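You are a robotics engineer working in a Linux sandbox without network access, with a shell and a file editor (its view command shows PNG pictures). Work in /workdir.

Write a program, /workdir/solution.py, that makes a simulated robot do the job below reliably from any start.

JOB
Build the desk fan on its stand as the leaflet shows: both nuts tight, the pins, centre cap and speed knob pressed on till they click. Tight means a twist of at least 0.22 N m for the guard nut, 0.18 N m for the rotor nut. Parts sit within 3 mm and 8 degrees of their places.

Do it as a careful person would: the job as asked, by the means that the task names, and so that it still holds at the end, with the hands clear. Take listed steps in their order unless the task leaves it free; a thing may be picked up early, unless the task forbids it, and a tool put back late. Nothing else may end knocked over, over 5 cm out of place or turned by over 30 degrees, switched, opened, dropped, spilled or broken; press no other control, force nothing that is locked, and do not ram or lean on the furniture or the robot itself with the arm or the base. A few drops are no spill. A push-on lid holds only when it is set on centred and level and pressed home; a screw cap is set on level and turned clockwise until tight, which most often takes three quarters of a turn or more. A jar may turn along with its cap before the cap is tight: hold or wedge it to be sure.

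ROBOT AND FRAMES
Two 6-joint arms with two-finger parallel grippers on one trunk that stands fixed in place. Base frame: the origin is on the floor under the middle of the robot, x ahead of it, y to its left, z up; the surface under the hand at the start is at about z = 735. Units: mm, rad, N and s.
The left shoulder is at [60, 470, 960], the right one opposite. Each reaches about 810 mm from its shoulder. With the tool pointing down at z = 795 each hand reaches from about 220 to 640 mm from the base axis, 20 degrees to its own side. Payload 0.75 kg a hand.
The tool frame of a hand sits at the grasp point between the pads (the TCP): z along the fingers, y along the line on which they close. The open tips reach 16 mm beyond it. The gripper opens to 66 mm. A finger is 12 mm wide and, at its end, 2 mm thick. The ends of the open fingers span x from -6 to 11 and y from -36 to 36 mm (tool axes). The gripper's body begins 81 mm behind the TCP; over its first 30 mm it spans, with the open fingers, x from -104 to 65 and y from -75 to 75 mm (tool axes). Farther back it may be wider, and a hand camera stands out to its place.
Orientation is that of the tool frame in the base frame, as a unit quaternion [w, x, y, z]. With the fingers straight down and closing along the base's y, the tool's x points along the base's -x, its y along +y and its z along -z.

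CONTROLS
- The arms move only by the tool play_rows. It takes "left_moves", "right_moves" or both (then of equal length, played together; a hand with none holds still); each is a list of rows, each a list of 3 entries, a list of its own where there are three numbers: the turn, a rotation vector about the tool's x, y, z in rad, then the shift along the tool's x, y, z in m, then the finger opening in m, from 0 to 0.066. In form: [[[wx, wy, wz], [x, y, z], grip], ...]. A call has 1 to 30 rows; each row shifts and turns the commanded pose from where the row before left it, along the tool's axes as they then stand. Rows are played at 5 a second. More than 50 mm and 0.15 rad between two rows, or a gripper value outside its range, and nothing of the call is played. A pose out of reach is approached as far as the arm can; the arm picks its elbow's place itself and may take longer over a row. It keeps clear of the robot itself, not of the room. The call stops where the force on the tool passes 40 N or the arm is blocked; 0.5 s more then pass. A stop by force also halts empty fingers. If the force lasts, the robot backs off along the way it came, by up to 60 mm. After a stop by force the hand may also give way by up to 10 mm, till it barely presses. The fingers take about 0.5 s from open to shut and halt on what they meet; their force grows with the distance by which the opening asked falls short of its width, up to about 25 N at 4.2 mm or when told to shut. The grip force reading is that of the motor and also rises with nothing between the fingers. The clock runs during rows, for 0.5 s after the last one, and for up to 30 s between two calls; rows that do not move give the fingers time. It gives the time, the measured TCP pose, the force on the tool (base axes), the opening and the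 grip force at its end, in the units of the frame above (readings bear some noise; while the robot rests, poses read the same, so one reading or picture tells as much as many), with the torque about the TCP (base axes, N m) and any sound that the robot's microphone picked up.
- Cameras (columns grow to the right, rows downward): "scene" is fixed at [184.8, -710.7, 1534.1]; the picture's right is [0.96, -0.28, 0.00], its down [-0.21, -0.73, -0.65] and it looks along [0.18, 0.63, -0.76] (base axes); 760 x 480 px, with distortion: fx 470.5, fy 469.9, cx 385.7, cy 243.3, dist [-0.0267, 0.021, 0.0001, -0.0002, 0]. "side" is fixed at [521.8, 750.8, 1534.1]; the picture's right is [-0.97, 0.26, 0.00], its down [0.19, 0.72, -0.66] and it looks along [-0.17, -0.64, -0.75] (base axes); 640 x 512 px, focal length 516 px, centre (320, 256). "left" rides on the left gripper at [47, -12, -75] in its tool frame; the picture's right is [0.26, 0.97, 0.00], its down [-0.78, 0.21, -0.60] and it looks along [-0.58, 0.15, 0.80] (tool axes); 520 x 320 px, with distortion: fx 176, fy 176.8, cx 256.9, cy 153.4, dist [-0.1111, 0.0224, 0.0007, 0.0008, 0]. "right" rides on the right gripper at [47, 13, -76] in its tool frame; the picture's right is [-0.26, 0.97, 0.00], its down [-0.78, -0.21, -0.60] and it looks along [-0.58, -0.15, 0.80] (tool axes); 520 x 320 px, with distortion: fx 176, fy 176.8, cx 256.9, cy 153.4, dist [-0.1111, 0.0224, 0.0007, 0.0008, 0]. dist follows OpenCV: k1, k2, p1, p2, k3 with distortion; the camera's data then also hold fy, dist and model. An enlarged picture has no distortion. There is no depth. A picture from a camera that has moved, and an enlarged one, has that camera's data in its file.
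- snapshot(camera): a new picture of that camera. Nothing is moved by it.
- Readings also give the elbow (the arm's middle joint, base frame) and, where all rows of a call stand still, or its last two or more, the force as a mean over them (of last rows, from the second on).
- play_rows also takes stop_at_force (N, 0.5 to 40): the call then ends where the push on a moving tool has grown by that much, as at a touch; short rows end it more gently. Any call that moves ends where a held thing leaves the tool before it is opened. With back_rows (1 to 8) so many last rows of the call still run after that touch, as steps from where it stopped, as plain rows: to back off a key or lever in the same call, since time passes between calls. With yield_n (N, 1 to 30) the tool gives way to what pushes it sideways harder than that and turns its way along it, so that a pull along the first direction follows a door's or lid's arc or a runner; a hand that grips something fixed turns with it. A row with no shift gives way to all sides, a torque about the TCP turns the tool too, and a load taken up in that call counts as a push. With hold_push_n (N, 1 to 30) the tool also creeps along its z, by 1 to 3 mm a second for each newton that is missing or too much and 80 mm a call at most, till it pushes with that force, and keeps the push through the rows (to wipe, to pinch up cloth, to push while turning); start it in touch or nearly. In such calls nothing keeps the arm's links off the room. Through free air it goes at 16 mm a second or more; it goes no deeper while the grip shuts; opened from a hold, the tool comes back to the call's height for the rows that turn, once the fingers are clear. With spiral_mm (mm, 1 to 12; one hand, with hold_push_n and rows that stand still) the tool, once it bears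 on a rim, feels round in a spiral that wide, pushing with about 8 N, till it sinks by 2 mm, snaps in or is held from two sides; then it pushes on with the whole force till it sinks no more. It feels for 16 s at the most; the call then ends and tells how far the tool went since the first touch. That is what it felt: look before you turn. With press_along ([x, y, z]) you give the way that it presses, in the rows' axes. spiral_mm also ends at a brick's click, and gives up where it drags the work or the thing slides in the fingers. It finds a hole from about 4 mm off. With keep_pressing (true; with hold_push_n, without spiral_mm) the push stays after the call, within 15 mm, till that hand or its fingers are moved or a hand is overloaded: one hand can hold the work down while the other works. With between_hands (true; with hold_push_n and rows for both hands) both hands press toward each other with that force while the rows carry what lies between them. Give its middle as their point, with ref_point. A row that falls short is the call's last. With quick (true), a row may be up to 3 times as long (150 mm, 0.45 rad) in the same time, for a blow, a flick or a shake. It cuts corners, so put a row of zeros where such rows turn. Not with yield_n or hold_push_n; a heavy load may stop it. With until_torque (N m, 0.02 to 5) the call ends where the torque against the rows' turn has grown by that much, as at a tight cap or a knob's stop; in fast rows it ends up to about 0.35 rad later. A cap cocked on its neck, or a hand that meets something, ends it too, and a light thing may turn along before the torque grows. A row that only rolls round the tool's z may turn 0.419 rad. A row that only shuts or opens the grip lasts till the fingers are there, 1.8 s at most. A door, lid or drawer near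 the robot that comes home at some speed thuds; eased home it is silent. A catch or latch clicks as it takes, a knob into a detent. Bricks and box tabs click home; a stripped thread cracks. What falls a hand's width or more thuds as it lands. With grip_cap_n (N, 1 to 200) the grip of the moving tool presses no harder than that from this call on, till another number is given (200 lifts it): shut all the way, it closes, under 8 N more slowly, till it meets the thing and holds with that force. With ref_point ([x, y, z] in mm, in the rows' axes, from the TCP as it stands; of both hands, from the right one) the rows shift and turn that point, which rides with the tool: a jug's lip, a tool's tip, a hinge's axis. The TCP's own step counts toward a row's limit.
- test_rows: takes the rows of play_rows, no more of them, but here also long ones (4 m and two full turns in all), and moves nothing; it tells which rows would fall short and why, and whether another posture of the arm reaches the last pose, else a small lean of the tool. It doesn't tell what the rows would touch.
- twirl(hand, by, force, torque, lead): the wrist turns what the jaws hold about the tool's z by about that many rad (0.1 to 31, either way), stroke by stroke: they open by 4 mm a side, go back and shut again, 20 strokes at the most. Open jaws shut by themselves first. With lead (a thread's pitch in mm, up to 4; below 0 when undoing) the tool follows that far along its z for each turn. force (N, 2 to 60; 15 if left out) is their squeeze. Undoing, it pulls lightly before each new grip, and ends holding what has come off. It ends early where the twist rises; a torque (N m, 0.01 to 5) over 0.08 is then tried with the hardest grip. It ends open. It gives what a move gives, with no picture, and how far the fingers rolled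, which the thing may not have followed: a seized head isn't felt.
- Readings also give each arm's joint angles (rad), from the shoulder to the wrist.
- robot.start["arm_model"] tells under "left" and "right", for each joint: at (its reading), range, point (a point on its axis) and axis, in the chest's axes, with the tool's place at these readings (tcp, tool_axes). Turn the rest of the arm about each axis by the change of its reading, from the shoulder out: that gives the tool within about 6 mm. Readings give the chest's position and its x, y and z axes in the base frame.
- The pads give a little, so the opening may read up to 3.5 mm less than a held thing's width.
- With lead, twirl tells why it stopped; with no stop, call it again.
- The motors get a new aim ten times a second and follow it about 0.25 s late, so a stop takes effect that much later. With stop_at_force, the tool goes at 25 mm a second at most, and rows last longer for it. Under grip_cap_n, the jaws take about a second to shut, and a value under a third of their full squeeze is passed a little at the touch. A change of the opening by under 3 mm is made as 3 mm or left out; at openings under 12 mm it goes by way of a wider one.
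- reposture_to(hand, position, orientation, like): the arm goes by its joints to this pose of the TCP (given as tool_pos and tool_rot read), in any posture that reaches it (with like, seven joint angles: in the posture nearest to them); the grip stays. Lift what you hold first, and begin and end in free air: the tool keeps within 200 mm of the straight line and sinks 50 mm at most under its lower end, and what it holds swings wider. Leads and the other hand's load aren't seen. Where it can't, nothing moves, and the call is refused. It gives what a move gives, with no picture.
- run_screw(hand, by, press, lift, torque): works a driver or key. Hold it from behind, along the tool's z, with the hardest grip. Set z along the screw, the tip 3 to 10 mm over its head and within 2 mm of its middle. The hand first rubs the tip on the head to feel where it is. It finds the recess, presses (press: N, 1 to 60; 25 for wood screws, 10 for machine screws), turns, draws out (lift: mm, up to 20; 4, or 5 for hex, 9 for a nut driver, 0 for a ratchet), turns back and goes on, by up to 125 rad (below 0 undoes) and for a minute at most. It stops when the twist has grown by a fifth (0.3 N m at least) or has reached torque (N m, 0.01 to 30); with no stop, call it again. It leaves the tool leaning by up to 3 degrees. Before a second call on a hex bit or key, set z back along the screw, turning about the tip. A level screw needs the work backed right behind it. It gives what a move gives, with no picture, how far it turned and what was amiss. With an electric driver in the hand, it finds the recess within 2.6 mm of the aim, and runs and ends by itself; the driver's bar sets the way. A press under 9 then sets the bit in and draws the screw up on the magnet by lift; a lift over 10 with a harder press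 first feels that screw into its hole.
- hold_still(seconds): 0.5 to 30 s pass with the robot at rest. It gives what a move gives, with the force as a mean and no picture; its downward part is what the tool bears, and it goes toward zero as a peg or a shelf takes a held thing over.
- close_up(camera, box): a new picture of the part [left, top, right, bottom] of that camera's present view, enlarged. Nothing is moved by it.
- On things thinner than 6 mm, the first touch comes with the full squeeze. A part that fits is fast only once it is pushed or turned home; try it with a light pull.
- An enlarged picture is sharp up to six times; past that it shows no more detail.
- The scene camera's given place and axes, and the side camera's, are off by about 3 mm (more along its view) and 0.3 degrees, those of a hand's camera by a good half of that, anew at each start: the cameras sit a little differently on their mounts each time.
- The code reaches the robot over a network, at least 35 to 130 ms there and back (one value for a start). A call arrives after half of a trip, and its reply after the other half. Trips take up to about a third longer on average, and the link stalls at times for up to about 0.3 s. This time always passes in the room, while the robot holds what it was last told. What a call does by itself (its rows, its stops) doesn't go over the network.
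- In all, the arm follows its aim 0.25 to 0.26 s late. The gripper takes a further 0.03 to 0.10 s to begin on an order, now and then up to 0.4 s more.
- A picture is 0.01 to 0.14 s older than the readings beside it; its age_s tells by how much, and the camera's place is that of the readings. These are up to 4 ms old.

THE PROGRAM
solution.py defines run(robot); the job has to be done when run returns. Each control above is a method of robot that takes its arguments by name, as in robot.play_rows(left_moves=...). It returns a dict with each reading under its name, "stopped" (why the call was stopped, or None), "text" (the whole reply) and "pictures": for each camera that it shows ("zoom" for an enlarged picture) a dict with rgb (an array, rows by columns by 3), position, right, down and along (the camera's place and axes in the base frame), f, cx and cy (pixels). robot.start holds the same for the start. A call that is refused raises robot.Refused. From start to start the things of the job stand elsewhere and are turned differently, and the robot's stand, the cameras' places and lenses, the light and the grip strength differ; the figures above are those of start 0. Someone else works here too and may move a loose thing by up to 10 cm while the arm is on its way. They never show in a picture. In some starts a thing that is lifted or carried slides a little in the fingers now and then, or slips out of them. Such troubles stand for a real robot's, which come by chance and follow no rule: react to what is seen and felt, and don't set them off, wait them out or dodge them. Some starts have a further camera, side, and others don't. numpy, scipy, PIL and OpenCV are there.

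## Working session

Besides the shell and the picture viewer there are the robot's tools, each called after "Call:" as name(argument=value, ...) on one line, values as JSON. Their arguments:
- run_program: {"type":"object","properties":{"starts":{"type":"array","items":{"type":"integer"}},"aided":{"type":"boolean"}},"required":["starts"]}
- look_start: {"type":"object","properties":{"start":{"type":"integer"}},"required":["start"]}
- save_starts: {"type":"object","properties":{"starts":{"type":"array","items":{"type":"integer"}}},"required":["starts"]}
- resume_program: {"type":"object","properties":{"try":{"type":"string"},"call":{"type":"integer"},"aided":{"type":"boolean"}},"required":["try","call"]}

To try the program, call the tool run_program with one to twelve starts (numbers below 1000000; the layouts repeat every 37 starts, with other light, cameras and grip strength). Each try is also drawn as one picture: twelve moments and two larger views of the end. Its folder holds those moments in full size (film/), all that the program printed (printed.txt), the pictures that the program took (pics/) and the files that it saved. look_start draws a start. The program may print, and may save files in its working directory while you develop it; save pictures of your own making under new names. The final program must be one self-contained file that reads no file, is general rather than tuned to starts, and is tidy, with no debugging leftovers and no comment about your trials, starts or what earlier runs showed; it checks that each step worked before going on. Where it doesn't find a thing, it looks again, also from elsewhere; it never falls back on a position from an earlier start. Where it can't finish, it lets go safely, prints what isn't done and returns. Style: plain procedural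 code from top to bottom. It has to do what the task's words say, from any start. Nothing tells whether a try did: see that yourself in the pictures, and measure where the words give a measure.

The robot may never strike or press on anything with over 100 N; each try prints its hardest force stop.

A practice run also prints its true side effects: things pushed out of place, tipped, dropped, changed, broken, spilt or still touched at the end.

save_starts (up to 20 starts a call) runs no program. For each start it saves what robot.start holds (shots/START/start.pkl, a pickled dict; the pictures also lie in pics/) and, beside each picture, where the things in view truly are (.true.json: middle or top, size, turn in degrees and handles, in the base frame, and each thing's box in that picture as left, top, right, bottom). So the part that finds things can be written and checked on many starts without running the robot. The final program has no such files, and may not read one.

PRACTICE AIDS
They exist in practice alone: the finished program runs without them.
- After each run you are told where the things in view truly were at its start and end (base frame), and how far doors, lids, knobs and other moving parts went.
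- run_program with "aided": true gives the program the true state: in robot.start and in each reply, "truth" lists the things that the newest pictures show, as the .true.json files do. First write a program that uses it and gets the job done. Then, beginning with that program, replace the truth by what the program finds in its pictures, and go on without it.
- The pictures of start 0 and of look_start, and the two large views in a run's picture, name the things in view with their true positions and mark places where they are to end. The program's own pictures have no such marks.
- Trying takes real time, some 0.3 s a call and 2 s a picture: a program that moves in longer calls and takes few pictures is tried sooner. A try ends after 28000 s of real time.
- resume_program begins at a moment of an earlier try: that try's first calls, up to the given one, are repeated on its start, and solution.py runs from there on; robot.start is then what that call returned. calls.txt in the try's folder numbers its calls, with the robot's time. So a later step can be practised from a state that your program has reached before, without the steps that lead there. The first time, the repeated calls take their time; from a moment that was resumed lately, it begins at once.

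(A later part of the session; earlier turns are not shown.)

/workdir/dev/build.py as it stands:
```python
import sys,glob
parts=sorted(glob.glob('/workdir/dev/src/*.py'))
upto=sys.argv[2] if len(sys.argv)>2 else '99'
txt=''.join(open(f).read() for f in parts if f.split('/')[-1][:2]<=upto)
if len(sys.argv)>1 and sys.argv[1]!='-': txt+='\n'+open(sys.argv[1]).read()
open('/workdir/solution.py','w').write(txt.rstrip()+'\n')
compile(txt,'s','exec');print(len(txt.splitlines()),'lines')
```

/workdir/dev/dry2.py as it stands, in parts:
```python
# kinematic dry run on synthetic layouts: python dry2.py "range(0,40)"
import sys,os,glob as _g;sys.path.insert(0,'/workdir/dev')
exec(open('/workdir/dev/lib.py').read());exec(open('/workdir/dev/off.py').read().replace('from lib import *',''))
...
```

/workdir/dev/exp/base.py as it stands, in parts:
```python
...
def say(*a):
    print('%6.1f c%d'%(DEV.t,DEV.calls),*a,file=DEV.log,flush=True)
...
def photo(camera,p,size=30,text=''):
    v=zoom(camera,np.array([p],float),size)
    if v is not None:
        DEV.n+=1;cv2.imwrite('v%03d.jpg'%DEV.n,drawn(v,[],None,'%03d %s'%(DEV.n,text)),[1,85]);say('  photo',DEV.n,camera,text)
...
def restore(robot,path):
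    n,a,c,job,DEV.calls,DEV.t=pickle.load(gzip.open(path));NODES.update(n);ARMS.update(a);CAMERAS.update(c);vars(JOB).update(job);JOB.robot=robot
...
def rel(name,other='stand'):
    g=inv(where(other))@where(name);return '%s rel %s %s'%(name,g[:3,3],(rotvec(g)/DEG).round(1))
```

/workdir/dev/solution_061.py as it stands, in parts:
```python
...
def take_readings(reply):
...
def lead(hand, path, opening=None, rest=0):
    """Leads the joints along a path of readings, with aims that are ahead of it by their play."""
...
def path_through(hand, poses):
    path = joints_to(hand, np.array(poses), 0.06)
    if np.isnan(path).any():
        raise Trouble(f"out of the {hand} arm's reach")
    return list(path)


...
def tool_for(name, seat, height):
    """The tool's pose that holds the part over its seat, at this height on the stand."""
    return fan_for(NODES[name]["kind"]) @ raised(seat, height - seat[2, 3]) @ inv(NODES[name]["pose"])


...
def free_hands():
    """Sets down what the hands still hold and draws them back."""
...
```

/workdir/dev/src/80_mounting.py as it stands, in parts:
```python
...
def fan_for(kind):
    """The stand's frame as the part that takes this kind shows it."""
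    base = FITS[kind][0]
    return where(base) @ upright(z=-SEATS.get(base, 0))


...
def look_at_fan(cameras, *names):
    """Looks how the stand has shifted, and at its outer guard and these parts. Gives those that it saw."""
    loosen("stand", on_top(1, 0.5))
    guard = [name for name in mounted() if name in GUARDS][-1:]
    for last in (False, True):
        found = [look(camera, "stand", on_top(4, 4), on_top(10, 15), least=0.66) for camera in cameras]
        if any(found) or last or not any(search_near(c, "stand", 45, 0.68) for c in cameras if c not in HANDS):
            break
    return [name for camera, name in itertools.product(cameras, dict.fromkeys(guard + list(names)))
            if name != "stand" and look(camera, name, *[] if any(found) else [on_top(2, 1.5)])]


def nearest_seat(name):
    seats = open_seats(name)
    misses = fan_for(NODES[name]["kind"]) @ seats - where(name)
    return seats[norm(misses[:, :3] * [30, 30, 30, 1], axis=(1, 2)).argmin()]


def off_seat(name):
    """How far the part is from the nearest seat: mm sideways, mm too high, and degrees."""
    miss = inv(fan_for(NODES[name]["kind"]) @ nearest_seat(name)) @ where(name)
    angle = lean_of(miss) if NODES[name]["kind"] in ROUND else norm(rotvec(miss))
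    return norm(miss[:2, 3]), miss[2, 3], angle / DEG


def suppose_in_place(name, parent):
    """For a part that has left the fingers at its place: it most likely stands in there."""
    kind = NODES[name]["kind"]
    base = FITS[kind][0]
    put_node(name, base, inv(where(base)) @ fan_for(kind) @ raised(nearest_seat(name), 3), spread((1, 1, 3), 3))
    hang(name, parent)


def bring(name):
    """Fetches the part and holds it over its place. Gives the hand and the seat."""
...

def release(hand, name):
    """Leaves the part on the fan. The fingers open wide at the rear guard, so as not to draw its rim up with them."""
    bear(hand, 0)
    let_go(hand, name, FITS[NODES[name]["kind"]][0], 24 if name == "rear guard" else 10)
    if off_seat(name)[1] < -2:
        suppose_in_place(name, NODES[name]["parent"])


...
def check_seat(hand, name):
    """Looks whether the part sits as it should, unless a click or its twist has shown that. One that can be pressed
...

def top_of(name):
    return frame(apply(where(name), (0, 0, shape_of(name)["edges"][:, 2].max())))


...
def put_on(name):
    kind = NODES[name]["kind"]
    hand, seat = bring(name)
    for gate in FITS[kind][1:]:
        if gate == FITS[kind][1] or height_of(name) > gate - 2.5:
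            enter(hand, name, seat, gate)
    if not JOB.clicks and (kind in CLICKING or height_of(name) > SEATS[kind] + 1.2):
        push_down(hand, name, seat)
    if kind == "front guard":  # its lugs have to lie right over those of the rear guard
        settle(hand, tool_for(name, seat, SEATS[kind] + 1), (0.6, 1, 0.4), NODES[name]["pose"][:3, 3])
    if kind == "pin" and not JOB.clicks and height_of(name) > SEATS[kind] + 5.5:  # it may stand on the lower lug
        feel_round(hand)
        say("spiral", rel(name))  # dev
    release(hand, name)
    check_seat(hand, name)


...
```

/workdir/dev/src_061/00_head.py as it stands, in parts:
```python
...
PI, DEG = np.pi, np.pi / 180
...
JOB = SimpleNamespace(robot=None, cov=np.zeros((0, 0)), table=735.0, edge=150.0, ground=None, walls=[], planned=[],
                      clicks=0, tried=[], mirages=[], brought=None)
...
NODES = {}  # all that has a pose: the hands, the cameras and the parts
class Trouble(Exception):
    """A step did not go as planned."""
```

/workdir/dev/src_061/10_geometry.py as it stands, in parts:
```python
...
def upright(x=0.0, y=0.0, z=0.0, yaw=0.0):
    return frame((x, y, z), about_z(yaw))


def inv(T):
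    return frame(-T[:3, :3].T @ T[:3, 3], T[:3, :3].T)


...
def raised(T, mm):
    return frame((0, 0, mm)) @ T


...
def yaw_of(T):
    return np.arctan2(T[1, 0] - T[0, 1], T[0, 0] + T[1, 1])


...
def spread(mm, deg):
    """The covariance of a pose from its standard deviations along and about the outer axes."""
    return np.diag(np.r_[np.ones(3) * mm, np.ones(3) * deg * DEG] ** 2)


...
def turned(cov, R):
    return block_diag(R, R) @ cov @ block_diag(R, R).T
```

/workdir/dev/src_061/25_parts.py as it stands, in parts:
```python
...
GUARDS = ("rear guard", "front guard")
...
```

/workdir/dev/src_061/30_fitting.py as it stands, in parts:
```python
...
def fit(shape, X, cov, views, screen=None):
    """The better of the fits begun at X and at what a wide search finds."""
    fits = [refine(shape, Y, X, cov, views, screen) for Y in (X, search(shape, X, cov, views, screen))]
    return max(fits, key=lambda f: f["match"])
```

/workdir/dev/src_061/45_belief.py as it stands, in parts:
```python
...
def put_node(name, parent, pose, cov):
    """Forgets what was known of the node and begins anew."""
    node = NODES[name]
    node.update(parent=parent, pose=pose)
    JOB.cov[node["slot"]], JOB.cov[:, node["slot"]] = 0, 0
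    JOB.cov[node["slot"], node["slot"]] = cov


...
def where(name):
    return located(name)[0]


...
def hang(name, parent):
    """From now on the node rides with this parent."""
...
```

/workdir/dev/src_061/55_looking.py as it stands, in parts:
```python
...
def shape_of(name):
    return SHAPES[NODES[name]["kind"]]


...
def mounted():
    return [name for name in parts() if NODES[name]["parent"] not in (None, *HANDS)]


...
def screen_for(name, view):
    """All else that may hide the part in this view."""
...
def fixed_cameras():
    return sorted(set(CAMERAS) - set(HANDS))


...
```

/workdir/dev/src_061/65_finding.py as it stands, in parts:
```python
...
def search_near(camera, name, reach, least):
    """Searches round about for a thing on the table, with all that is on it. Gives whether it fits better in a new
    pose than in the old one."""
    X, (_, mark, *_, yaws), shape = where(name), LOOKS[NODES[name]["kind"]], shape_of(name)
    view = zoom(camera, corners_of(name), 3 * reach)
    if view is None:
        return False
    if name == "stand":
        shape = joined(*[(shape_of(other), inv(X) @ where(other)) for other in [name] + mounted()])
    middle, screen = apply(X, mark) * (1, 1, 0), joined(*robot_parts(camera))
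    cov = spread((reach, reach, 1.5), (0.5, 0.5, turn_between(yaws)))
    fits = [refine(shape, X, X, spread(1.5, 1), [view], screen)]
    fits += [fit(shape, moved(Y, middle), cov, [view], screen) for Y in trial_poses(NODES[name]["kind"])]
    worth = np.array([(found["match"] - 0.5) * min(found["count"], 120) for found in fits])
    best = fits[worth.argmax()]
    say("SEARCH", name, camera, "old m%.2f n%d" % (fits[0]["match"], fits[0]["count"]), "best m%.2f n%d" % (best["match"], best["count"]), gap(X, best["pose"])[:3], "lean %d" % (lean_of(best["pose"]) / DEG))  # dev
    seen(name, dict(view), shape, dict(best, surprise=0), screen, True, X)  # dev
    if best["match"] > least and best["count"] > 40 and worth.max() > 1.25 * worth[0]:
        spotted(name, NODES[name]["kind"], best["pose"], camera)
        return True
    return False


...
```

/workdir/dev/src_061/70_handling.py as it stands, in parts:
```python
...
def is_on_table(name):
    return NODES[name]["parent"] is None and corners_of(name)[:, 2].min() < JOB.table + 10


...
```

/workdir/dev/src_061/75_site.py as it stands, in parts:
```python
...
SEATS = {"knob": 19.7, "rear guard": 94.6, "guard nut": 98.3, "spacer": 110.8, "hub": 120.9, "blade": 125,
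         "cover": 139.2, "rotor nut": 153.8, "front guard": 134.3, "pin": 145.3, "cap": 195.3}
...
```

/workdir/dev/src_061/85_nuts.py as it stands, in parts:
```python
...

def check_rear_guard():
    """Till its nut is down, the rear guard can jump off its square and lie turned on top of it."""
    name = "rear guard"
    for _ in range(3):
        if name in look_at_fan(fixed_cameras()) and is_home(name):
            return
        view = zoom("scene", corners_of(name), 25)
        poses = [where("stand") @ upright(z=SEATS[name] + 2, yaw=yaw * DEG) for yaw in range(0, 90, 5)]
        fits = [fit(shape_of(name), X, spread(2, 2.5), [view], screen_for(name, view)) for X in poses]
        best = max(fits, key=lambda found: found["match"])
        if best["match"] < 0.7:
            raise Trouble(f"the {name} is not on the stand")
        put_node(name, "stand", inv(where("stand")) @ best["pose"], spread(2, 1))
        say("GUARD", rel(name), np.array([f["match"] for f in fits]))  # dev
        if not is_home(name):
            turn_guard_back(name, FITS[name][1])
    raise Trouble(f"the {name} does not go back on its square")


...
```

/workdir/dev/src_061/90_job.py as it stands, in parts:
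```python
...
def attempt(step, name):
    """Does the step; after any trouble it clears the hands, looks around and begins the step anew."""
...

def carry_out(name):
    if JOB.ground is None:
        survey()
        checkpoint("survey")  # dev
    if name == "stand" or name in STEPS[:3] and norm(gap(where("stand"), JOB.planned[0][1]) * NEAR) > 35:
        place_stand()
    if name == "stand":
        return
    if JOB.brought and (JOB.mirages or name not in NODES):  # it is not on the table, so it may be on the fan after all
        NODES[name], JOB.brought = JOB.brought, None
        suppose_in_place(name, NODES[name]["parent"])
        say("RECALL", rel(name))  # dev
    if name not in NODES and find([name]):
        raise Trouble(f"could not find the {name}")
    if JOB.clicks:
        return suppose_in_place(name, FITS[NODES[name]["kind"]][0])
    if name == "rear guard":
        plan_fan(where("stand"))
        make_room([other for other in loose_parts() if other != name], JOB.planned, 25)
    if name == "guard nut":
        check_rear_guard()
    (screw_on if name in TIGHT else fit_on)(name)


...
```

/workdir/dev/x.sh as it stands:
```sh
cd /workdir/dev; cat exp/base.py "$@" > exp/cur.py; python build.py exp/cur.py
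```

```bash
cd /workdir && export OMP_NUM_THREADS=1 && grep -h "front guard m" runs/057_start4[456]/log.txt | grep "scene\|side" | awk '{print $9}' | tr -d n | sort -n | awk '{a[NR]=$1} END{for(i=0;i<=10;i++) printf "%s ", a[int(1+i*(NR-1)/10)]; print ""}'
python - <<'EOF'
import sys
sys.path.insert(0,'/workdir/dev'); from ed import *
sub('80','guard = [name for name in mounted() if name in GUARDS][-1:]','guard = [name for name in GUARDS if name in mounted()][-1:]')
sub('80','''def top_of(name):''','''def front_guard_turn():
    """Looks how far the front guard is turned against the rear one. Gives 0 if too little of it is in sight."""
    name = "front guard"
    seat, turns = fan_for(name) @ nearest_seat(name), [(0.58, 0)]
    for view in filter(None, (zoom(camera, corners_of(name), 15) for camera in fixed_cameras())):
        screen = screen_for(name, view)
        for yaw in range(-24, 25, 4):
            found = fit(shape_of(name), seat @ upright(yaw=yaw * DEG), spread(2, (0.5, 0.5, 2)), [view], screen)
            turn = yaw_of(inv(seat) @ found["pose"])
            turns += [(found["match"] - 0.2 * abs(turn), turn)] * (found["count"] > 150)
    say("GUARD TURN", np.array(sorted(turns)[::-1][:6]) / (1, DEG))  # dev
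    return max(turns)[1]


def check_lugs(name):
    """Till the first pin is home the front guard can turn, and then that pin would pass through one lug only."""
    if name == "pin 1" and not JOB.clicks and abs(front_guard_turn()) > 2.6 * DEG:
        raise Trouble("the front guard has turned")


def top_of(name):''')
sub('80','''    hand, seat = bring(name)
    for gate in''','''    hand, seat = bring(name)
    check_lugs(name)
    for gate in''')
sub('80','''    release(hand, name)
    check_seat(hand, name)
''','''    release(hand, name)
    check_lugs(name)
    check_seat(hand, name)
''')
sub('90','''def carry_out(name):
''','''def straighten_front_guard(pin):
    """Puts the front guard on anew if it has turned. The pin goes along if it stands in that guard's lug; if it stands
    beside the lug, the guard stays till the pin has been taken out."""
    name, turn, brought = "front guard", front_guard_turn(), JOB.brought
    if abs(turn) < 1.7 * DEG:
        return
    hang(pin, None)
    put_node(name, "rear guard", raised(nearest_seat(name), -SEATS["rear guard"]) @ upright(yaw=turn), spread(1, 0.7))
    on_guard, in_lug = inv(where(name)) @ where(pin), off_seat(pin)[0] < 7 and not is_on_table(pin)
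    say("STRAIGHTEN", turn / DEG, np.array(off_seat(pin)), in_lug)  # dev
    if in_lug or is_on_table(pin):
        hang(name, None)
        attempt(carry_out, name)
        JOB.brought = brought
    if in_lug:
        NODES[pin].update(parent=name, pose=on_guard)
        suppose_in_place(pin, name)


def carry_out(name):
''')
sub('90','''    if name == "stand":
        return
''','''    if name == "stand":
        return
    if name == "pin 1" and "front guard" not in mounted():
        raise Trouble("the front guard has come off")
''')
sub('90','''        check_rear_guard()
''','''        check_rear_guard()
    if name == "pin 1":
        straighten_front_guard(name)
''')
EOF
grep "CHECKPOINT front\|CHECKPOINT pin 1" runs/057_start4[4569]/log.txt; grep -c " side " runs/057_start4[4569]/log.txt; sed -n 1,200p dev/src/65_finding.py
```

```text
624 634 644 645 647 648 649 650 656 658 662 
runs/057_start44/log.txt: 770.5 c692 CHECKPOINT front guard real 1323
runs/057_start45/log.txt: 537.9 c567 CHECKPOINT front guard real 1017
runs/057_start46/log.txt: 706.6 c666 CHECKPOINT front guard real 1224
runs/057_start49/log.txt: 761.1 c664 CHECKPOINT front guard real 1321
runs/057_start44/log.txt:70
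runs/057_start45/log.txt:62
runs/057_start46/log.txt:67
runs/057_start49/log.txt:69
# ---------------------------------------------------------------- surveying the table

ON_TABLE = spread((1e3, 1e3, 0.1), (0.05, 0.05, 1e3))
LARGE = ("stand", *GUARDS)
PATROL = ((400, -0.95), (380, -0.45), (260, -0.2), (470, -0.7), (470, -0.2), (330, 0.15), (300, -1.1))


def names_of(kind):
    count = LOOKS[kind][0]
    return [kind] if count == 1 else [f"{kind} {k + 1}" for k in range(count)]


def rest_on_table(name):
    """Takes in that the part rests on the table, in the way that is nearest to its pose."""
    X, kind = where(name), NODES[name]["kind"]
    spin = upright(yaw=-np.arctan2(X[2, 1], X[2, 0]) * (kind in ROUND))
    rest = max((Y @ spin for Y in restings(kind)), key=lambda Y: Y[2, :3] @ X[2, :3])
    tip = righting(X[:3, :3] @ rest[2, :3])
    loosen(name, spread(abs(rest[2, 3] - X[2, 3]), norm(tip) / DEG) * (norm(tip) > 6 * DEG))
    pose = frame((*X[:2, 3], rest[2, 3]), rot(tip) @ X[:3, :3])
    pin_down(name, None, pose, ON_TABLE if abs(rest[2, 2]) > 0.99 else spread((1e3, 1e3, 0.2), (2, 2, 1e3)))
    NODES[name]["rest"] = where(name)


def spotted(name, kind, X, camera):
    """Takes in that the camera has shown the part at X."""
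    eye = where(camera + " camera")
    sight = unit(apply(inv(eye), X[:3, 3]))
    cov = spread(1.5, 5)
    cov[:3, :3] += np.outer(sight, sight) * 20 ** 2
    if name not in NODES:
        add_node(name, None, X, cov, kind=kind)
    put_node(name, camera + " camera", inv(eye) @ X, cov)
    hang(name, None)
    rest_on_table(name)
    if kind in GUARDS and lean_of(X) > 5 * DEG:
        put_node(name, None, X, spread(4, 2))
    NODES[name]["unsure"] = kind in FALLEN and JOB.ground is not None


def search_near(camera, name, reach, least):
    """Searches round about for a thing on the table, with all that is on it. Gives whether it fits better in a new
    pose than in the old one."""
    X, (_, mark, *_, yaws), shape = where(name), LOOKS[NODES[name]["kind"]], shape_of(name)
    view = zoom(camera, corners_of(name), 3 * reach)
    if view is None:
        return False
    if name == "stand":
        shape = joined(*[(shape_of(other), inv(X) @ where(other)) for other in [name] + mounted()])
    middle, screen = apply(X, mark) * (1, 1, 0), joined(*robot_parts(camera))
    cov = spread((reach, reach, 1.5), (0.5, 0.5, turn_between(yaws)))
    fits = [refine(shape, X, X, spread(1.5, 1), [view], screen)]
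    fits += [fit(shape, moved(Y, middle), cov, [view], screen) for Y in trial_poses(NODES[name]["kind"])]
    worth = np.array([(found["match"] - 0.5) * min(found["count"], 120) for found in fits])
    best = fits[worth.argmax()]
    say("SEARCH", name, camera, "old m%.2f n%d" % (fits[0]["match"], fits[0]["count"]), "best m%.2f n%d" % (best["match"], best["count"]), gap(X, best["pose"])[:3], "lean %d" % (lean_of(best["pose"]) / DEG))  # dev
    seen(name, dict(view), shape, dict(best, surprise=0), screen, True, X)  # dev
    if best["match"] > least and best["count"] > 40 and worth.max() > 1.25 * worth[0]:
        spotted(name, NODES[name]["kind"], best["pose"], camera)
        return True
    return False


def top_views():
    """Views of the table, first from the fixed cameras and then from the hands; the arms keep out of them."""
    for hand in HANDS:
        park(hand)
    for camera in fixed_cameras():
        yield scan(camera)
    for (radius, heading), hand in itertools.product(PATROL, HANDS):
        park(other_hand(hand))
        travel(hand, swung(hand, radius, heading), 66)
        yield scan(hand)


def find(names):
    """Searches the table for these parts, from as many places as it takes. Gives those that it did not find."""
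    missing = list(names)
    for view in top_views():
        for kind in LOOKS:
            wanted = [name for name in names_of(kind) if name in missing]
            taken = [(shape_of(name), where(name)) for name in parts() if name not in missing]
            for name, X in zip(wanted, sightings(view, kind, len(wanted), taken) if wanted else ()):
                spotted(name, kind, X, view["camera"])
                missing.remove(name)
        if not missing:
            return []
    JOB.mirages = []
    return missing


def look_at_large(camera, first):
    """Looks at the stand and the guards. The stand may have been seen with its foot hidden, and so a quarter off."""
    found = [look(camera, name) for name in dict.fromkeys((first, *LARGE))]
    if first == "stand" and not (found[0] and found[0]["match"] > 0.7):
        search_near(camera, "stand", 8, 0.78)


def calibrate(hand):
    """Learns how the arm's readings err, by looking at the stand and the guards from several postures."""
    park(other_hand(hand))
    for name, turn, height in (("stand", 0.5, 220), ("stand", -0.5, 280), ("guard", 0.0, 160)):
        if name == "guard":
            name = min(GUARDS, key=lambda n: norm(where(n)[:3, 3] - SHOULDER[hand]))
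        target = where(name)[:3, 3]
        heading = np.arctan2(*(target - SHOULDER[hand])[1::-1]) + turn
        poses = [pointing(apply(upright(*target, heading), (-back, 0, height)), heading, tilt * DEG)
                 for back, tilt in ((90, 0), (140, 10), (200, 15), (270, 25), (340, 30))]
        things = obstacles(hand, standing())
        for T in poses:
            if arm_cost(hand, T, 0) < 1.5 and crowding(hand, T, 66, things, 0) < 0.1:
                travel(hand, T)
                look_at_large(hand, name)
                break


def ground_in(view):
    """Where the top view shows the bare table or parts on it, and where it tells nothing."""
    free = np.uint8(view["wood"])
    for name in parts():
        outline = cv2.convexHull(np.int32(project(view, corners_of(name))))
        cv2.fillConvexPoly(free, outline, 1)
        cv2.polylines(free, [outline], True, 1, 14)
    points = np.c_[GRID[2::5, 2::5].reshape(-1, 2), np.full(free.size // 25, JOB.table)]
    covered = hidden(joined(*robot_parts(view["camera"])), points, view["pose"][:3, 3]).reshape(len(free) // 5, -1)
    free = cv2.medianBlur(free, 5)
    return free, (free == 0) & (covered.repeat(5, 0).repeat(5, 1) | (view["rgb"][..., 0] == 0))


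def map_ground():
    """Notes where the table is bare or has only parts on it, and the leaflet's board behind them. Further views fill
    in what the arms hide from the first one."""
    views = top_views()
    view = next(views)
    (free, unseen), sure, first = ground_in(view), np.uint8(view["wood"]), JOB.edge - CORNER[0]
    for _ in range(7):
        say("UNSEEN", unseen[first:450, 190:-270].mean())  # dev
        if unseen[first:450, 190:-270].mean() < 0.01:
            break
        bare, covered = ground_in(next(views))
        free, unseen = free | bare & unseen, unseen & covered
    for name in parts():
        cv2.fillConvexPoly(sure, footprint(shape_of(name), where(name)), 1)
    free[:first] = 0
    bulky = cv2.morphologyEx(np.uint8((view["rgb"][..., 0] > 0) & (free == 0)), cv2.MORPH_OPEN, np.ones((25, 25)))
    bulky |= cv2.morphologyEx(bulky, cv2.MORPH_CLOSE, np.ones((1, 220))) & (1 - sure)  # where a part hides the board
    free[first + 300:] &= 1 - bulky[first + 300:]
    JOB.ground, behind = free, bulky[first + 300:, ::20]
    foot = np.where(behind.any(0) & (free[first:first + 300, ::20].mean(0) > 0.5), behind.argmax(0), np.nan)
    for k in np.flatnonzero(abs(np.diff(foot)) < 8):
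        wall = new_shape()
        add_block(wall, rectangle(0, 20, -5, 25, 0), (70, 0, 290))
        JOB.walls.append((wall, upright(JOB.edge + 300 + foot[k:k + 2].min(), CORNER[1] + 20 * k, JOB.table)))


def survey():
    for hand in HANDS:
        find_own_fingers(hand)
    missing = find(LARGE)
    if missing:
        raise Trouble("could not find the " + ", ".join(missing))
    for camera in fixed_cameras():
        look_at_large(camera, "stand")
    for hand in HANDS:
        calibrate(hand)
    find([name for kind in LOOKS for name in names_of(kind) if name not in LARGE])
    map_ground()
```

```bash
cd /workdir && cat > dev/exp/e33.py <<'EOF'
RUN,DRAG,SKIP='057_start45',4.5,0
real_push_down=push_down;real_straighten=straighten_front_guard
ONCE=set()
def push_down(hand,name,seat):
    if name=='pin 1' and 'drag' not in ONCE:
        ONCE.add('drag');F=fan_for('pin');T=tool_for(name,seat,154.5)
        lead(hand,path_through(hand,[F@upright(yaw=a*DEG)@inv(F)@T for a in np.linspace(0,DRAG,6)]),rest=2)
        say('FORCED DRAG',rel(name))
        release(hand,name)
        for c in fixed_cameras(): photo(c,where(name)[:3,3],30,'dragged')
        check_lugs(name)
        raise Trouble('NOT NOTICED')
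    return real_push_down(hand,name,seat)
def straighten_front_guard(pin):
    if SKIP and 'drag' in ONCE and 'skip' not in ONCE:
        ONCE.add('skip');hang(pin,None);return
    real_straighten(pin)
    for c in fixed_cameras(): photo(c,where('front guard')[:3,3],110,'straightened')
def main(robot):
    restore(robot,'/workdir/runs/%s/ck_front_guard.pkl.gz'%RUN)
    take_readings(robot.start)
    for name in ('pin 1','pin 2'):
        say('=====',name);attempt(carry_out,name)
    free_hands();print('two pins')
    for c in fixed_cameras(): photo(c,where('front guard')[:3,3],110,'end')
EOF
dev/x.sh exp/e33.py
```

```text
2686 lines
```

Call:
resume_program(try="057_start45", call=567)

```text
start 45: the program ran to its end; ended at 601 s after 157 calls; force stops 0; side effects: none; picture: runs/062_start45/film.png
truly, at the start (base frame, mm): fan stand middle [601.0, 117.0, 818.0], turned 82.0 degrees; rear guard middle [611.0, 362.0, 757.0], turned -179.0 degrees; brass spacer middle [491.0, 425.0, 740.0], turned -102.0 degrees; rotor hub middle [418.0, 283.0, 744.0], turned -119.0 degrees; fan blade middle [319.0, -33.0, 748.0], turned 82.0 degrees; fan blade middle [609.0, -68.0, 748.0], turned 32.0 degrees; fan blade middle [392.0, -243.0, 748.0], turned -126.0 degrees; fan blade middle [408.0, -90.0, 748.0], turned -160.0 degrees; hub cover middle [364.0, 469.0, 742.0], turned -10.0 degrees; front guard middle [631.0, -227.0, 768.0], turned -87.0 degrees; guard nut middle [434.0, 176.0, 741.0], turned -67.0 degrees; rotor nut middle [338.0, 148.0, 745.0], turned 122.0 degrees; guard pin middle [478.0, -443.0, 742.0], turned -161.0 degrees; guard pin middle [489.0, -246.0, 742.0], turned 147.0 degrees; guard pin middle [323.0, -112.0, 742.0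], turned 91.0 degrees; guard pin middle [394.0, -330.0, 742.0], turned 59.0 degrees
truly, at the end (base frame, mm): fan stand middle [444.0, 120.0, 818.0], turned 73.0 degrees; rear guard middle [411.0, 130.0, 852.0], turned 163.0 degrees; brass spacer middle [491.0, 425.0, 740.0], turned -102.0 degrees; rotor hub middle [418.0, 283.0, 744.0], turned -119.0 degrees; fan blade middle [319.0, -33.0, 748.0], turned 82.0 degrees; fan blade middle [609.0, -68.0, 748.0], turned 32.0 degrees; fan blade middle [392.0, -243.0, 748.0], turned -126.0 degrees; fan blade middle [408.0, -90.0, 748.0], turned -160.0 degrees; hub cover middle [364.0, 469.0, 742.0], turned -10.0 degrees; front guard middle [411.0, 131.0, 904.0], turned -107.0 degrees; guard nut middle [410.0, 131.0, 839.0], turned -60.0 degrees; rotor nut middle [476.0, 315.0, 745.0], turned 145.0 degrees; guard pin middle [478.0, -443.0, 742.0], turned -161.0 degrees; guard pin middle [489.0, -246.0, 742.0], turned 147.0 degrees; guard pin middle [323.0, -112.0, 742.0], turned 91.0 degrees; guard pin middle [394.0, -330.0, 742.0], turned 59.0 degrees
<run_path>.Trouble: can't multiply sequence by non-int of type 'numpy.bool'
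```

```bash
cd /workdir && python - <<'EOF'
import sys
sys.path.insert(0,'/workdir/dev'); from ed import *
sub('80','''            turns += [(found["match"] - 0.2 * abs(turn), turn)] * (found["count"] > 150)
''','''            if found["count"] > 150:
                turns.append((found["match"] - 0.2 * abs(turn), turn))
''')
EOF
dev/x.sh exp/e33.py
```

```text
2687 lines
```

Call:
resume_program(try="057_start45", call=567)

```text
start 45: the program ran to its end; ended at 762 s after 321 calls; force stops 0; side effects: none; picture: runs/063_start45/film.png
truly, at the start (base frame, mm): fan stand middle [601.0, 117.0, 818.0], turned 82.0 degrees; rear guard middle [611.0, 362.0, 757.0], turned -179.0 degrees; brass spacer middle [491.0, 425.0, 740.0], turned -102.0 degrees; rotor hub middle [418.0, 283.0, 744.0], turned -119.0 degrees; fan blade middle [319.0, -33.0, 748.0], turned 82.0 degrees; fan blade middle [609.0, -68.0, 748.0], turned 32.0 degrees; fan blade middle [392.0, -243.0, 748.0], turned -126.0 degrees; fan blade middle [408.0, -90.0, 748.0], turned -160.0 degrees; hub cover middle [364.0, 469.0, 742.0], turned -10.0 degrees; front guard middle [631.0, -227.0, 768.0], turned -87.0 degrees; guard nut middle [434.0, 176.0, 741.0], turned -67.0 degrees; rotor nut middle [338.0, 148.0, 745.0], turned 122.0 degrees; guard pin middle [478.0, -443.0, 742.0], turned -161.0 degrees; guard pin middle [489.0, -246.0, 742.0], turned 147.0 degrees; guard pin middle [323.0, -112.0, 742.0], turned 91.0 degrees; guard pin middle [394.0, -330.0, 742.0], turned 59.0 degrees
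truly, at the end (base frame, mm): fan stand middle [445.0, 124.0, 818.0], turned 74.0 degrees; rear guard middle [412.0, 132.0, 852.0], turned 164.0 degrees; brass spacer middle [491.0, 425.0, 740.0], turned -102.0 degrees; rotor hub middle [418.0, 283.0, 744.0], turned -119.0 degrees; fan blade middle [319.0, -33.0, 748.0], turned 82.0 degrees; fan blade middle [609.0, -68.0, 748.0], turned 32.0 degrees; fan blade middle [392.0, -243.0, 748.0], turned -126.0 degrees; fan blade middle [408.0, -90.0, 748.0], turned -160.0 degrees; hub cover middle [364.0, 469.0, 742.0], turned -10.0 degrees; front guard middle [412.0, 132.0, 904.0], turned -106.0 degrees; guard nut middle [412.0, 133.0, 839.0], turned -58.0 degrees; rotor nut middle [476.0, 315.0, 745.0], turned 145.0 degrees; guard pin middle [478.0, -443.0, 742.0], turned -161.0 degrees; guard pin middle [363.0, 219.0, 881.0], turned -56.0 degrees; guard pin middle [323.0, -112.0, 742.0], turned 91.0 degrees; guard pin middle [461.0, 45.0, 880.0], turned -84.0 degrees
two pins
```

```bash
cd /workdir && grep -v "  see" runs/063_start45/log.txt | cut -c1-190 | grep -v "^ \[" 
```

```text
 537.9 c567 ===== pin 1
 537.9 c569 GUARD TURN [[0.9  0.03]
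 537.9 c570   photo 1 scene straightened
 537.9 c571   photo 2 side straightened
 537.9 c571 PLAN pin 1 right cost 3.18 True [451.  41. 885.] tilt [28. 63.]
 554.6 c574 SEARCH pin 1 right old m0.87 n68 best m0.88 n67 [ 0.64 -0.59 -1.  ] lean 90
 561.5 c581 grip pin 1 11.2 [-0.49  0.12 -0.3 ]
 569.9 c607 GUARD TURN [[ 0.92  0.05]
 576.8 c613 lined up True pin 1 rel [-70.14 -71.15 160.2 ] [  -0.2   -0.2 -165. ]
 578.3 c614 pushed pin 1 rel [-69.26 -71.17 155.64] [   0.2   -0.2 -164.9]
 578.3 c617 load pin 1 rel [-69.25 -70.98 155.37] [  -0.5   -0.2 -164.8] [ 1.1  10.08  0.3 ]
 580.9 c618 FORCED DRAG pin 1 rel [-64.41 -75.7  155.51] [  -0.1    0.5 -160.2]
 584.5 c622   photo 33 scene dragged
 584.5 c623   photo 34 side dragged
 584.5 c625 GUARD TURN [[  0.88   2.17]
 584.5 c625 TROUBLE NOT NOTICED
 597.6 c647 GONE []
 597.6 c649 GUARD TURN [[ 0.89 -0.14]
 597.6 c650   photo 51 scene straightened
 597.6 c651   photo 52 side straightened
 597.6 c651 PLAN approach left cost 0.84 15.000000000000018
 610.8 c659 down [ 1.61  0.82 -0.01]
 612.3 c660 bear 7 [-2.3  3.1  7.5] [-7.79 -4.03 -4.4 ]
 615.0 c671 DONE pin 1 rel [-70.44 -70.17 151.2 ] [   1.9  -10.  -166.8] [1.03 5.88 6.93] [True, True, True]
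 615.0 c671 PLAN approach left cost 0.17 15.000000000000018
 621.3 c678 down [ 0.95 -0.8   0.08]
 622.6 c679 bear 7 [-0.4  0.4 11.1] [-4.78 -2.45 -2.25]
 625.3 c690 DONE pin 1 rel [-71.2  -70.59 151.5 ] [   1.3   -8.5 -166.1] [0.71 6.15 5.87] [True, True, True]
 625.3 c690 TROUBLE the pin 1 does not go home
 636.1 c712 GONE []
 636.1 c714 GUARD TURN [[ 0.88 -0.32]
 636.1 c715   photo 93 scene straightened
 636.1 c716   photo 94 side straightened
 636.1 c716 PLAN pin 1 left cost 0.40 True [357. 217. 884.] tilt [19. 15.]
 650.0 c722 grip pin 1 11.2 [ 0.47  0.83 -0.45]
 657.5 c748 GUARD TURN [[ 0.85 -0.43]
 668.1 c758 lined up True pin 1 rel [ 70.6  70.4 160.8] [  -0.3    0.3 -135.1]
 669.6 c759 pushed pin 1 rel [ 71.01  68.88 154.75] [  -0.3   -0.2 -135.4]
 669.6 c762 load pin 1 rel [ 70.69  68.88 154.17] [  -0.4   -0.5 -135.5] [1.   9.03 0.52]
 671.7 c763 down pin 1 rel [ 71.09  68.82 148.41] [  -0.8   -0.7 -135.3]
 672.6 c764 bear 7 [-2.4  1.4  9.9] [-0.11  0.07 -0.38]
 676.2 c769 GUARD TURN [[ 0.85 -0.43]
 676.2 c778 DONE pin 1 rel [ 70.61  69.92 149.6 ] [   0.2    0.4 -135. ] [0.3  4.45 0.38] [True, True, False]
 676.2 c778 PLAN approach left cost 0.01 0.0
 686.4 c786 down [ 0.76 -0.41 -0.35]
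 687.5 c787 bear 7 [ 1.8 -1.7 13. ] [-0.26  0.5  -0.88]
 688.5 c788   < play_rows None ['heard: snap']
 688.5 c788 bear 11 [ 2.7 -1.1 11.8] [-0.4   0.72 -3.46]
 690.9 c799 DONE pin 1 rel [ 70.58  70.37 146.16] [  -0.5    0.2 -135.3] [0.59 1.   0.34] [True, True, False]
 690.9 c799 ===== pin 2
 690.9 c799 PLAN pin 2 right cost 3.14 True [454.  43. 885.] tilt [28. 63.]
 709.7 c809 grip pin 2 10.9 [-1.02 -0.22 -0.37]
 725.7 c843 lined up True pin 2 rel [-70.8  -71.03 162.77] [   0.4   -0.1 -149.9]
 727.4 c844 pushed pin 2 rel [-70.82 -71.45 154.37] [   0.2    0.2 -150.6]
 727.4 c847 load pin 2 rel [-70.93 -70.73 154.81] [  -0.4   -0.9 -150.5] [0.53 9.47 0.69]
 729.4 c848 down pin 2 rel [-70.36 -70.67 151.71] [   0.9    0.3 -150.6]
 731.0 c849 bear 7 [ 1.2  1.8 13.2] [ 0.28 -1.05 -2.54]
 735.4 c861 DONE pin 2 rel [-70.9  -70.75 149.15] [   0.5   -2.  -149.5] [0.59 3.82 1.55] [True, True, False]
 735.4 c861 PLAN approach right cost 0.53 27.999999999999993
 744.3 c867 down [0.26 0.69 0.97]
 745.7 c868 bear 7 [ 4.1  7.6 14.1] [ 0.57 -0.15  0.29]
 747.0 c869   < play_rows None ['heard: snap']
 747.0 c869 bear 11 [ 4.5  4.8 15.7] [-1.12 -0.18 -3.5 ]
 750.3 c880 DONE pin 2 rel [-71.58 -71.05 145.64] [  -0.8   -3.2 -149.6] [0.19 0.32 2.46] [True, False, True]
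 761.5 c887   photo 195 scene end
 761.5 c888   photo 196 side end
 761.5 c888 end; real 410
```

```bash
cd /workdir && python - <<'EOF'
import sys
sys.path.insert(0,'/workdir/dev'); from ed import *
sub('80','''    check_lugs(name)
    check_seat(hand, name)
''','''    check_seat(hand, name)
    check_lugs(name)
''')
EOF
cat > dev/exp/e33.py <<'EOF'
RUN,DRAG,BLIND='057_start45',4.0,0
real_straighten=straighten_front_guard;real_check_lugs=check_lugs;real_seats=seats_for
ONCE=set()
def seats_for(kind):
    return real_seats(kind)@upright(yaw=DRAG*DEG*(kind=='front guard' and 'askew' not in ONCE))
def check_lugs(name):
    if name=='pin 1' and 'lugs' not in ONCE:
        ONCE.add('lugs');return
    real_check_lugs(name)
def straighten_front_guard(pin):
    if 'skip' not in ONCE:
        ONCE.add('skip');return
    for c in fixed_cameras(): photo(c,where('front guard')[:3,3],110,'before')
    real_straighten(pin)
    for c in fixed_cameras(): photo(c,where('front guard')[:3,3],110,'straightened')
def main(robot):
    restore(robot,'/workdir/runs/%s/ck_front_guard.pkl.gz'%RUN)
    take_readings(robot.start)
    hang('front guard',None);attempt(carry_out,'front guard');ONCE.add('askew')
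    if BLIND: put_node('front guard','rear guard',raised(nearest_seat('front guard'),-SEATS['rear guard']),spread(0.4,0.4))
    for name in ('pin 1',):
        say('=====',name);attempt(carry_out,name)
    free_hands();print('one pin')
    for c in fixed_cameras(): photo(c,where('front guard')[:3,3],110,'end')
EOF
dev/x.sh exp/e33.py
```

```text
2686 lines
```

Call:
resume_program(try="057_start45", call=567)

```text
start 45: the program ran to its end; ended at 939 s after 601 calls; force stops 0; side effects: none; picture: runs/064_start45/film.png
truly, at the start (base frame, mm): fan stand middle [601.0, 117.0, 818.0], turned 82.0 degrees; rear guard middle [611.0, 362.0, 757.0], turned -179.0 degrees; brass spacer middle [491.0, 425.0, 740.0], turned -102.0 degrees; rotor hub middle [418.0, 283.0, 744.0], turned -119.0 degrees; fan blade middle [319.0, -33.0, 748.0], turned 82.0 degrees; fan blade middle [609.0, -68.0, 748.0], turned 32.0 degrees; fan blade middle [392.0, -243.0, 748.0], turned -126.0 degrees; fan blade middle [408.0, -90.0, 748.0], turned -160.0 degrees; hub cover middle [364.0, 469.0, 742.0], turned -10.0 degrees; front guard middle [631.0, -227.0, 768.0], turned -87.0 degrees; guard nut middle [434.0, 176.0, 741.0], turned -67.0 degrees; rotor nut middle [338.0, 148.0, 745.0], turned 122.0 degrees; guard pin middle [478.0, -443.0, 742.0], turned -161.0 degrees; guard pin middle [489.0, -246.0, 742.0], turned 147.0 degrees; guard pin middle [323.0, -112.0, 742.0], turned 91.0 degrees; guard pin middle [394.0, -330.0, 742.0], turned 59.0 degrees
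truly, at the end (base frame, mm): fan stand middle [443.0, 119.0, 818.0], turned 72.0 degrees; rear guard middle [411.0, 129.0, 852.0], turned 162.0 degrees; brass spacer middle [491.0, 425.0, 740.0], turned -102.0 degrees; rotor hub middle [418.0, 283.0, 744.0], turned -119.0 degrees; fan blade middle [319.0, -33.0, 748.0], turned 82.0 degrees; fan blade middle [609.0, -68.0, 748.0], turned 32.0 degrees; fan blade middle [392.0, -243.0, 748.0], turned -126.0 degrees; fan blade middle [408.0, -90.0, 748.0], turned -160.0 degrees; hub cover middle [364.0, 469.0, 742.0], turned -10.0 degrees; front guard middle [411.0, 131.0, 904.0], turned -108.0 degrees; guard nut middle [410.0, 130.0, 839.0], turned -61.0 degrees; rotor nut middle [476.0, 315.0, 745.0], turned 145.0 degrees; guard pin middle [478.0, -443.0, 742.0], turned -161.0 degrees; guard pin middle [458.0, 46.0, 885.0], turned -107.0 degrees; guard pin middle [323.0, -112.0, 742.0], turned 91.0 degrees; guard pin middle [394.0, -330.0, 742.0], turned 59.0 degrees
<run_path>.Trouble: the pin 1 is not where it seemed to be
```

```bash
cd /workdir && grep -v "  see" runs/064_start45/log.txt | cut -c1-170 | grep -v "^ \[" 
```

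```text
 537.9 c567 PLAN front guard left cost 0.78 True [404. 128. 870.] tilt [0. 0.]
 553.8 c575 grip front guard 42.0 [ 0.27  0.84 -1.54]
 566.0 c605 lined up True front guard rel [ -1.23  -0.89 141.73] [  0.1   0.2 -86. ]
 567.8 c606 pushed front guard rel [ -0.64  -0.68 133.68] [  0.1   0.2 -86.2]
 567.8 c609 load front guard rel [ -0.78  -1.09 133.9 ] [ -0.    0.2 -86.2] [ 0.36 -0.37  0.28]
 576.4 c630 DONE front guard rel [ -0.24   0.1  134.13] [ -0.1   0.1 -85.5] [ 0.96 -0.13  0.49] [True, True, True]
 576.4 c630 ===== pin 1
 576.4 c630 PLAN pin 1 right cost 3.19 True [457.  44. 885.] tilt [28. 63.]
 592.5 c634 SEARCH pin 1 right old m0.87 n69 best m0.87 n69 [ 0.15 -0.93 -0.81] lean 91
 597.0 c638 grip pin 1 11.2 [ 0.06 -0.54  0.73]
 613.0 c671 lined up True pin 1 rel [-64.65 -75.97 161.81] [   0.3    0.1 -160.9]
 614.8 c672 pushed pin 1 rel [-65.47 -74.01 151.68] [  -0.1    0.7 -160.4]
 614.8 c675 load pin 1 rel [-65.04 -74.41 151.73] [  -0.     0.8 -160.4] [1.51 6.47 0.54]
 616.5 c676 down pin 1 rel [-63.5  -75.62 151.48] [   0.9    0.5 -160.7]
 617.9 c677 bear 7 [-1.   0.  12.7] [-0.01 -0.23 -0.29]
 634.6 c678   < play_rows None ['the right tool went since the first touch: [-0.2, 1.1, -3.0]']
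 636.8 c679 spiral pin 1 rel [-63.42 -75.14 147.91] [  -2.1   -0.7 -160.5]
 640.0 c682 LOW -11.865685617428994
 641.0 c692 DONE pin 1 rel [-65.64 -73.84 144.88] [  -3.6   -0.7 -159.7] [ 2.14 -0.38  2.5 ] [False, False, False]
 641.0 c692 TROUBLE the pin 1 does not sit right
 654.3 c714 GONE []
 654.3 c715   photo 97 scene before
 654.3 c716   photo 98 side before
 654.3 c718 GUARD TURN [[0.89 4.54]
 654.3 c718 STRAIGHTEN 4.544044868574035 [ 2.95 -0.5   2.5 ] True
 654.3 c718 PLAN front guard left cost 0.78 True [403. 127. 870.] tilt [0. 0.]
 671.4 c727 grip front guard 42.0 [-0.87  0.64 -0.06]
 684.3 c756 lined up True front guard rel [ -1.12  -0.63 142.09] [ -0.1   0.  -90. ]
 686.0 c757 pushed front guard rel [ -1.07  -0.54 133.93] [ -0.    0.1 -90. ]
 686.0 c760 load front guard rel [ -1.04  -0.65 134.05] [  0.    0.2 -90.1] [ 0.33 -0.22  0.17]
 695.2 c781 DONE front guard rel [ -0.99  -0.59 134.13] [ -0.    0.1 -90.1] [ 0.3  -0.14  0.08] [True, True, True]
 695.2 c782   photo 140 scene straightened
 695.2 c783   photo 141 side straightened
 695.2 c783 PLAN approach left cost 0.14 15.000000000000018
 703.5 c790 down [-1.24 -0.9  -0.51]
 704.9 c791 bear 7 [ 1.  -2.7  5.7] [-2.5   3.53 -9.27]
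 707.6 c802 DONE pin 1 rel [-72.07 -70.4  136.02] [  -3.9   -6.7 -164.8] [ 1.36 -9.23  5.32] [False, False, True]
 707.6 c802 TROUBLE the pin 1 does not sit right
 718.7 c824 GONE []
 718.7 c825   photo 170 scene before
 718.7 c826   photo 171 side before
 718.7 c828 GUARD TURN [[0.9  0.28]
 718.7 c829   photo 172 scene straightened
 718.7 c830   photo 173 side straightened
 718.7 c830 PLAN pin 1 right cost 5.43 True [448.  39. 885.] tilt [42. 47.]
 729.2 c833 TROUBLE the pin 1 is not where it was
 739.0 c855 GONE ['pin 1']
 739.0 c866   photo 192 scene before
 739.0 c867   photo 193 side before
 739.0 c869 GUARD TURN [[0.91 0.3 ]
 739.0 c870   photo 194 scene straightened
 739.0 c871   photo 195 side straightened
 739.0 c871 PLAN approach right cost 0.71 0.0
 750.2 c873 SEARCH pin 1 right old m0.11 n61 best m0.52 n10 [ 39.69 -60.04   0.58] lean 90
 750.2 c875 TROUBLE the pin 1 is not where it seemed to be
 760.4 c897 GONE ['pin 1']
 852.1 c1011 RECALL pin 1 rel [-70.53 -71.52 148.29] [  -0.1    0.  -164.8]
 852.1 c1012   photo 215 scene before
 852.1 c1013   photo 216 side before
 852.1 c1015 GUARD TURN [[0.92 0.3 ]
 852.1 c1016   photo 217 scene straightened
 852.1 c1017   photo 218 side straightened
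 852.1 c1017 PLAN approach right cost 0.50 27.999999999999993
 860.8 c1023 down [ 0.87 -0.94 -0.12]
 862.9 c1024 bear 7 [-4.1 -7.2  6.8] [-2.1  -3.82 -7.21]
 865.8 c1035 DONE pin 1 rel [-70.35 -71.55 148.28] [  -0.1    0.  -164.7] [0. 3. 0.] [False, False, False]
 865.8 c1035 TROUBLE the pin 1 does not sit right
 876.5 c1057 GONE []
 876.5 c1058   photo 247 scene before
 876.5 c1059   photo 248 side before
 876.5 c1061 GUARD TURN [[0.91 0.34]
 876.5 c1062   photo 249 scene straightened
 876.5 c1063   photo 250 side straightened
 876.5 c1063 PLAN pin 1 left cost 0.33 True [359. 218. 884.] tilt [15. 15.]
 886.7 c1066 TROUBLE the pin 1 is not where it was
 896.2 c1088 GONE ['pin 1']
 896.2 c1099   photo 269 scene before
 896.2 c1100   photo 270 side before
 896.2 c1102 GUARD TURN [[0.91 0.35]
 896.2 c1103   photo 271 scene straightened
 896.2 c1104   photo 272 side straightened
 896.2 c1104 PLAN approach right cost 0.72 0.0
 908.6 c1106 SEARCH pin 1 right old m0.17 n57 best m0.34 n55 [ 2.65  5.94 -0.24] lean 89
 908.6 c1108 TROUBLE the pin 1 is not where it seemed to be
 918.8 c1130 GONE ['pin 1']
 927.1 c1158   photo 292 scene before
 927.1 c1159   photo 293 side before
 927.1 c1161 GUARD TURN [[0.9  0.35]
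 927.1 c1162   photo 294 scene straightened
 927.1 c1163   photo 295 side straightened
 927.1 c1163 PLAN approach right cost 1.19 27.999999999999993
 938.5 c1166 SEARCH pin 1 right old m0.09 n63 best m0.34 n53 [-55.84 -20.83  -1.38] lean 90
 938.5 c1168 TROUBLE the pin 1 is not where it seemed to be
 938.5 c1168 Traceback (most recent call last):
  File "solution.py", line 2647, in run
    try: main(Spy(robot))
         ~~~~^^^^^^^^^^^^
  File "solution.py", line 2684, in main
    say('=====',name);attempt(carry_out,name)
                      ~~~~~~~^^^^^^^^^^^^^^^^
  File "solution.py", line 2524, in attempt
    raise Trouble(last)
<run_path>.Trouble: the pin 1 is not where it seemed to be

 938.5 c1168 end; real 773
```

```bash
cd /workdir && cat dev/V; grep "  see" runs/064_start45/log.txt | awk '$4>=68 && $4<=78 || $4>=142 && $4<=154 || $4>=174 && $4<=177' | cut -c1-130; dev/V 064_start45 5 66-77 97 98 140 141 144 151-153 174 175 2>&1 | tail -1
```

```text
#!/bin/bash
# V start cols width n...  montage of v pictures of the newest run
d=$(/workdir/dev/L $1 $RUN); c=$2; w=$3; shift 3; f=""; for n in "$@"; do f="$f $d/v$(printf %03d $((10#$n))).jpg"; done
python /workdir/dev/mont.py /workdir/view/a.png $c $w 1.0 $f
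 608.9 c666   see 068 right front guard m0.87 n615 s1  [ 0.  -0.1 -0.1] [ 0.1  0.1 -0.2]
 614.8 c673   see 069 right pin 1 m0.93 n56 s0  [-0.   0.1 -0.1] [ 0.2  0.2 -2.1]
 614.8 c674   see 070 right stand m0.80 n142 s1  [-0.1  0.3 -0.6] [0.  0.  0.2]
 614.8 c675   see 071 right front guard m0.84 n603 s4  [-0.2 -0.2  0.3] [ 0.1  0.1 -0.6]
 641.0 c684   see 072 scene stand m0.78 n420 s4  [-0.9  0.3  0.7] [-0.2 -0.  -1.1]
 641.0 c685   see 073 side stand m0.80 n204 s1  [ 0.3 -1.4  1. ] [ 0.  -0.1  0.1]
 641.0 c686   see 074 right stand m0.90 n162 s2  [-0.1 -0.1 -1.5] [ 0.  0. -0.]
 641.0 c687   see 075 scene front guard m0.90 n645 s1  [ 0.1 -0.  -0.1] [ 0.1 -0.   0.1]
 641.0 c688   see 076 side front guard m0.82 n85 s1  [ 0.3 -1.2  0.7] [-0.1  0.   0. ]
 641.0 c689   see 077 right front guard m0.87 n617 s2  [ 0.1 -0.5  0.2] [ 0.1  0.2 -0. ]
 641.0 c690   see 078 right pin 1 m0.57 n49 s6 BAD [ 3.1  2.2 -0.5] [-3.1  1.1 -2.1]
 700.0 c785   see 142 left stand m1.00 n47 s1  [-0.6 -1.2 -0. ] [-0.1  0.  -0. ]
 700.0 c786   see 143 left front guard m0.75 n475 s3  [-0.8  0.5  0.7] [-0.1 -0.1  0.1]
 700.0 c787   see 144 left pin 1 m0.46 n75 s5 BAD [-0.5  1.  -5.7] [-4.4 -0.5 -0.9]
 707.6 c794   see 145 scene stand m0.84 n433 s3  [0.8 0.6 0.3] [-0.2 -0.   0.2]
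 707.6 c795   see 146 side stand m0.84 n423 s2  [ 0.   0.1 -0. ] [0.2 0.  0.1]
 707.6 c796   see 147 left stand m0.92 n58 s0  [ 0.1 -0.1 -0.3] [0. 0. 0.]
 707.6 c797   see 148 scene front guard m0.89 n647 s38  [ 0.5  1.4 -0.1] [ 0.1 -0.   0.4]
 707.6 c798   see 149 side front guard m0.86 n645 s17  [0.4 0.  0.6] [-0.2 -0.   0.3]
 707.6 c799   see 150 left front guard m0.69 n467 s15  [0.1 1.3 0.1] [-0.1 -0.2  0.3]
 707.6 c800   see 151 left pin 1 m0.46 n82 s9 BAD [-0.1 10.   8. ] [-5.4 -8.5 -0. ]
 707.6 c801   see 152 scene pin 1 m0.56 n25 s20 BAD [2.3 6.6 1.1] [-7.1 13.3  0.2]
 707.6 c802   see 153 side pin 1 m0.70 n28 s6  [ -1.4  -0.1 -12.6] [-3.8 -4.4 -0.3]
 718.7 c809   see 154 scene stand m0.83 n435 s3  [-0.3 -0.3  0.3] [-0.2 -0.  -0.2]
 729.2 c832   see 174 right pin 1 m0.77 n23 s11 BAD [-10.8  22.4   0.9] [-0.5 -0.5 -4. ]
 729.2 c833   see 175 right pin 1 m0.53 n47 s5 BAD [-5.4  5.9  9. ] [ 8.4 -1.1 13.2]
 739.0 c840   see 176 scene stand m0.82 n436 s3  [-0.2 -0.2  0.2] [-0.2 -0.  -0.2]
 739.0 c841   see 177 side stand m0.84 n446 s2  [ 0.  0. -0.] [0.2 0.  0.1]
ValueError: invalid literal for int() with base 10: '66-77'
```

```bash
cd /workdir && export OMP_NUM_THREADS=1 && grep "  see" runs/064_start45/log.txt | awk '$4>=78 && $4<=80' | cut -c1-130; RUN=064 dev/V 45 5 380 69 75 77 78 79 80 97 98 140 141 144 151 152 153 170 171 174 175 215 294
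```

```text
 641.0 c690   see 078 right pin 1 m0.57 n49 s6 BAD [ 3.1  2.2 -0.5] [-3.1  1.1 -2.1]
 641.0 c691   see 079 scene pin 1 m0.32 n9 s4 BAD [-0.6  0.4 -6. ] [-0.  -0.1 -0.2]
 641.0 c692   see 080 side pin 1 m0.00 n0 s0 BAD [0. 0. 0.] [0. 0. 0.]
```

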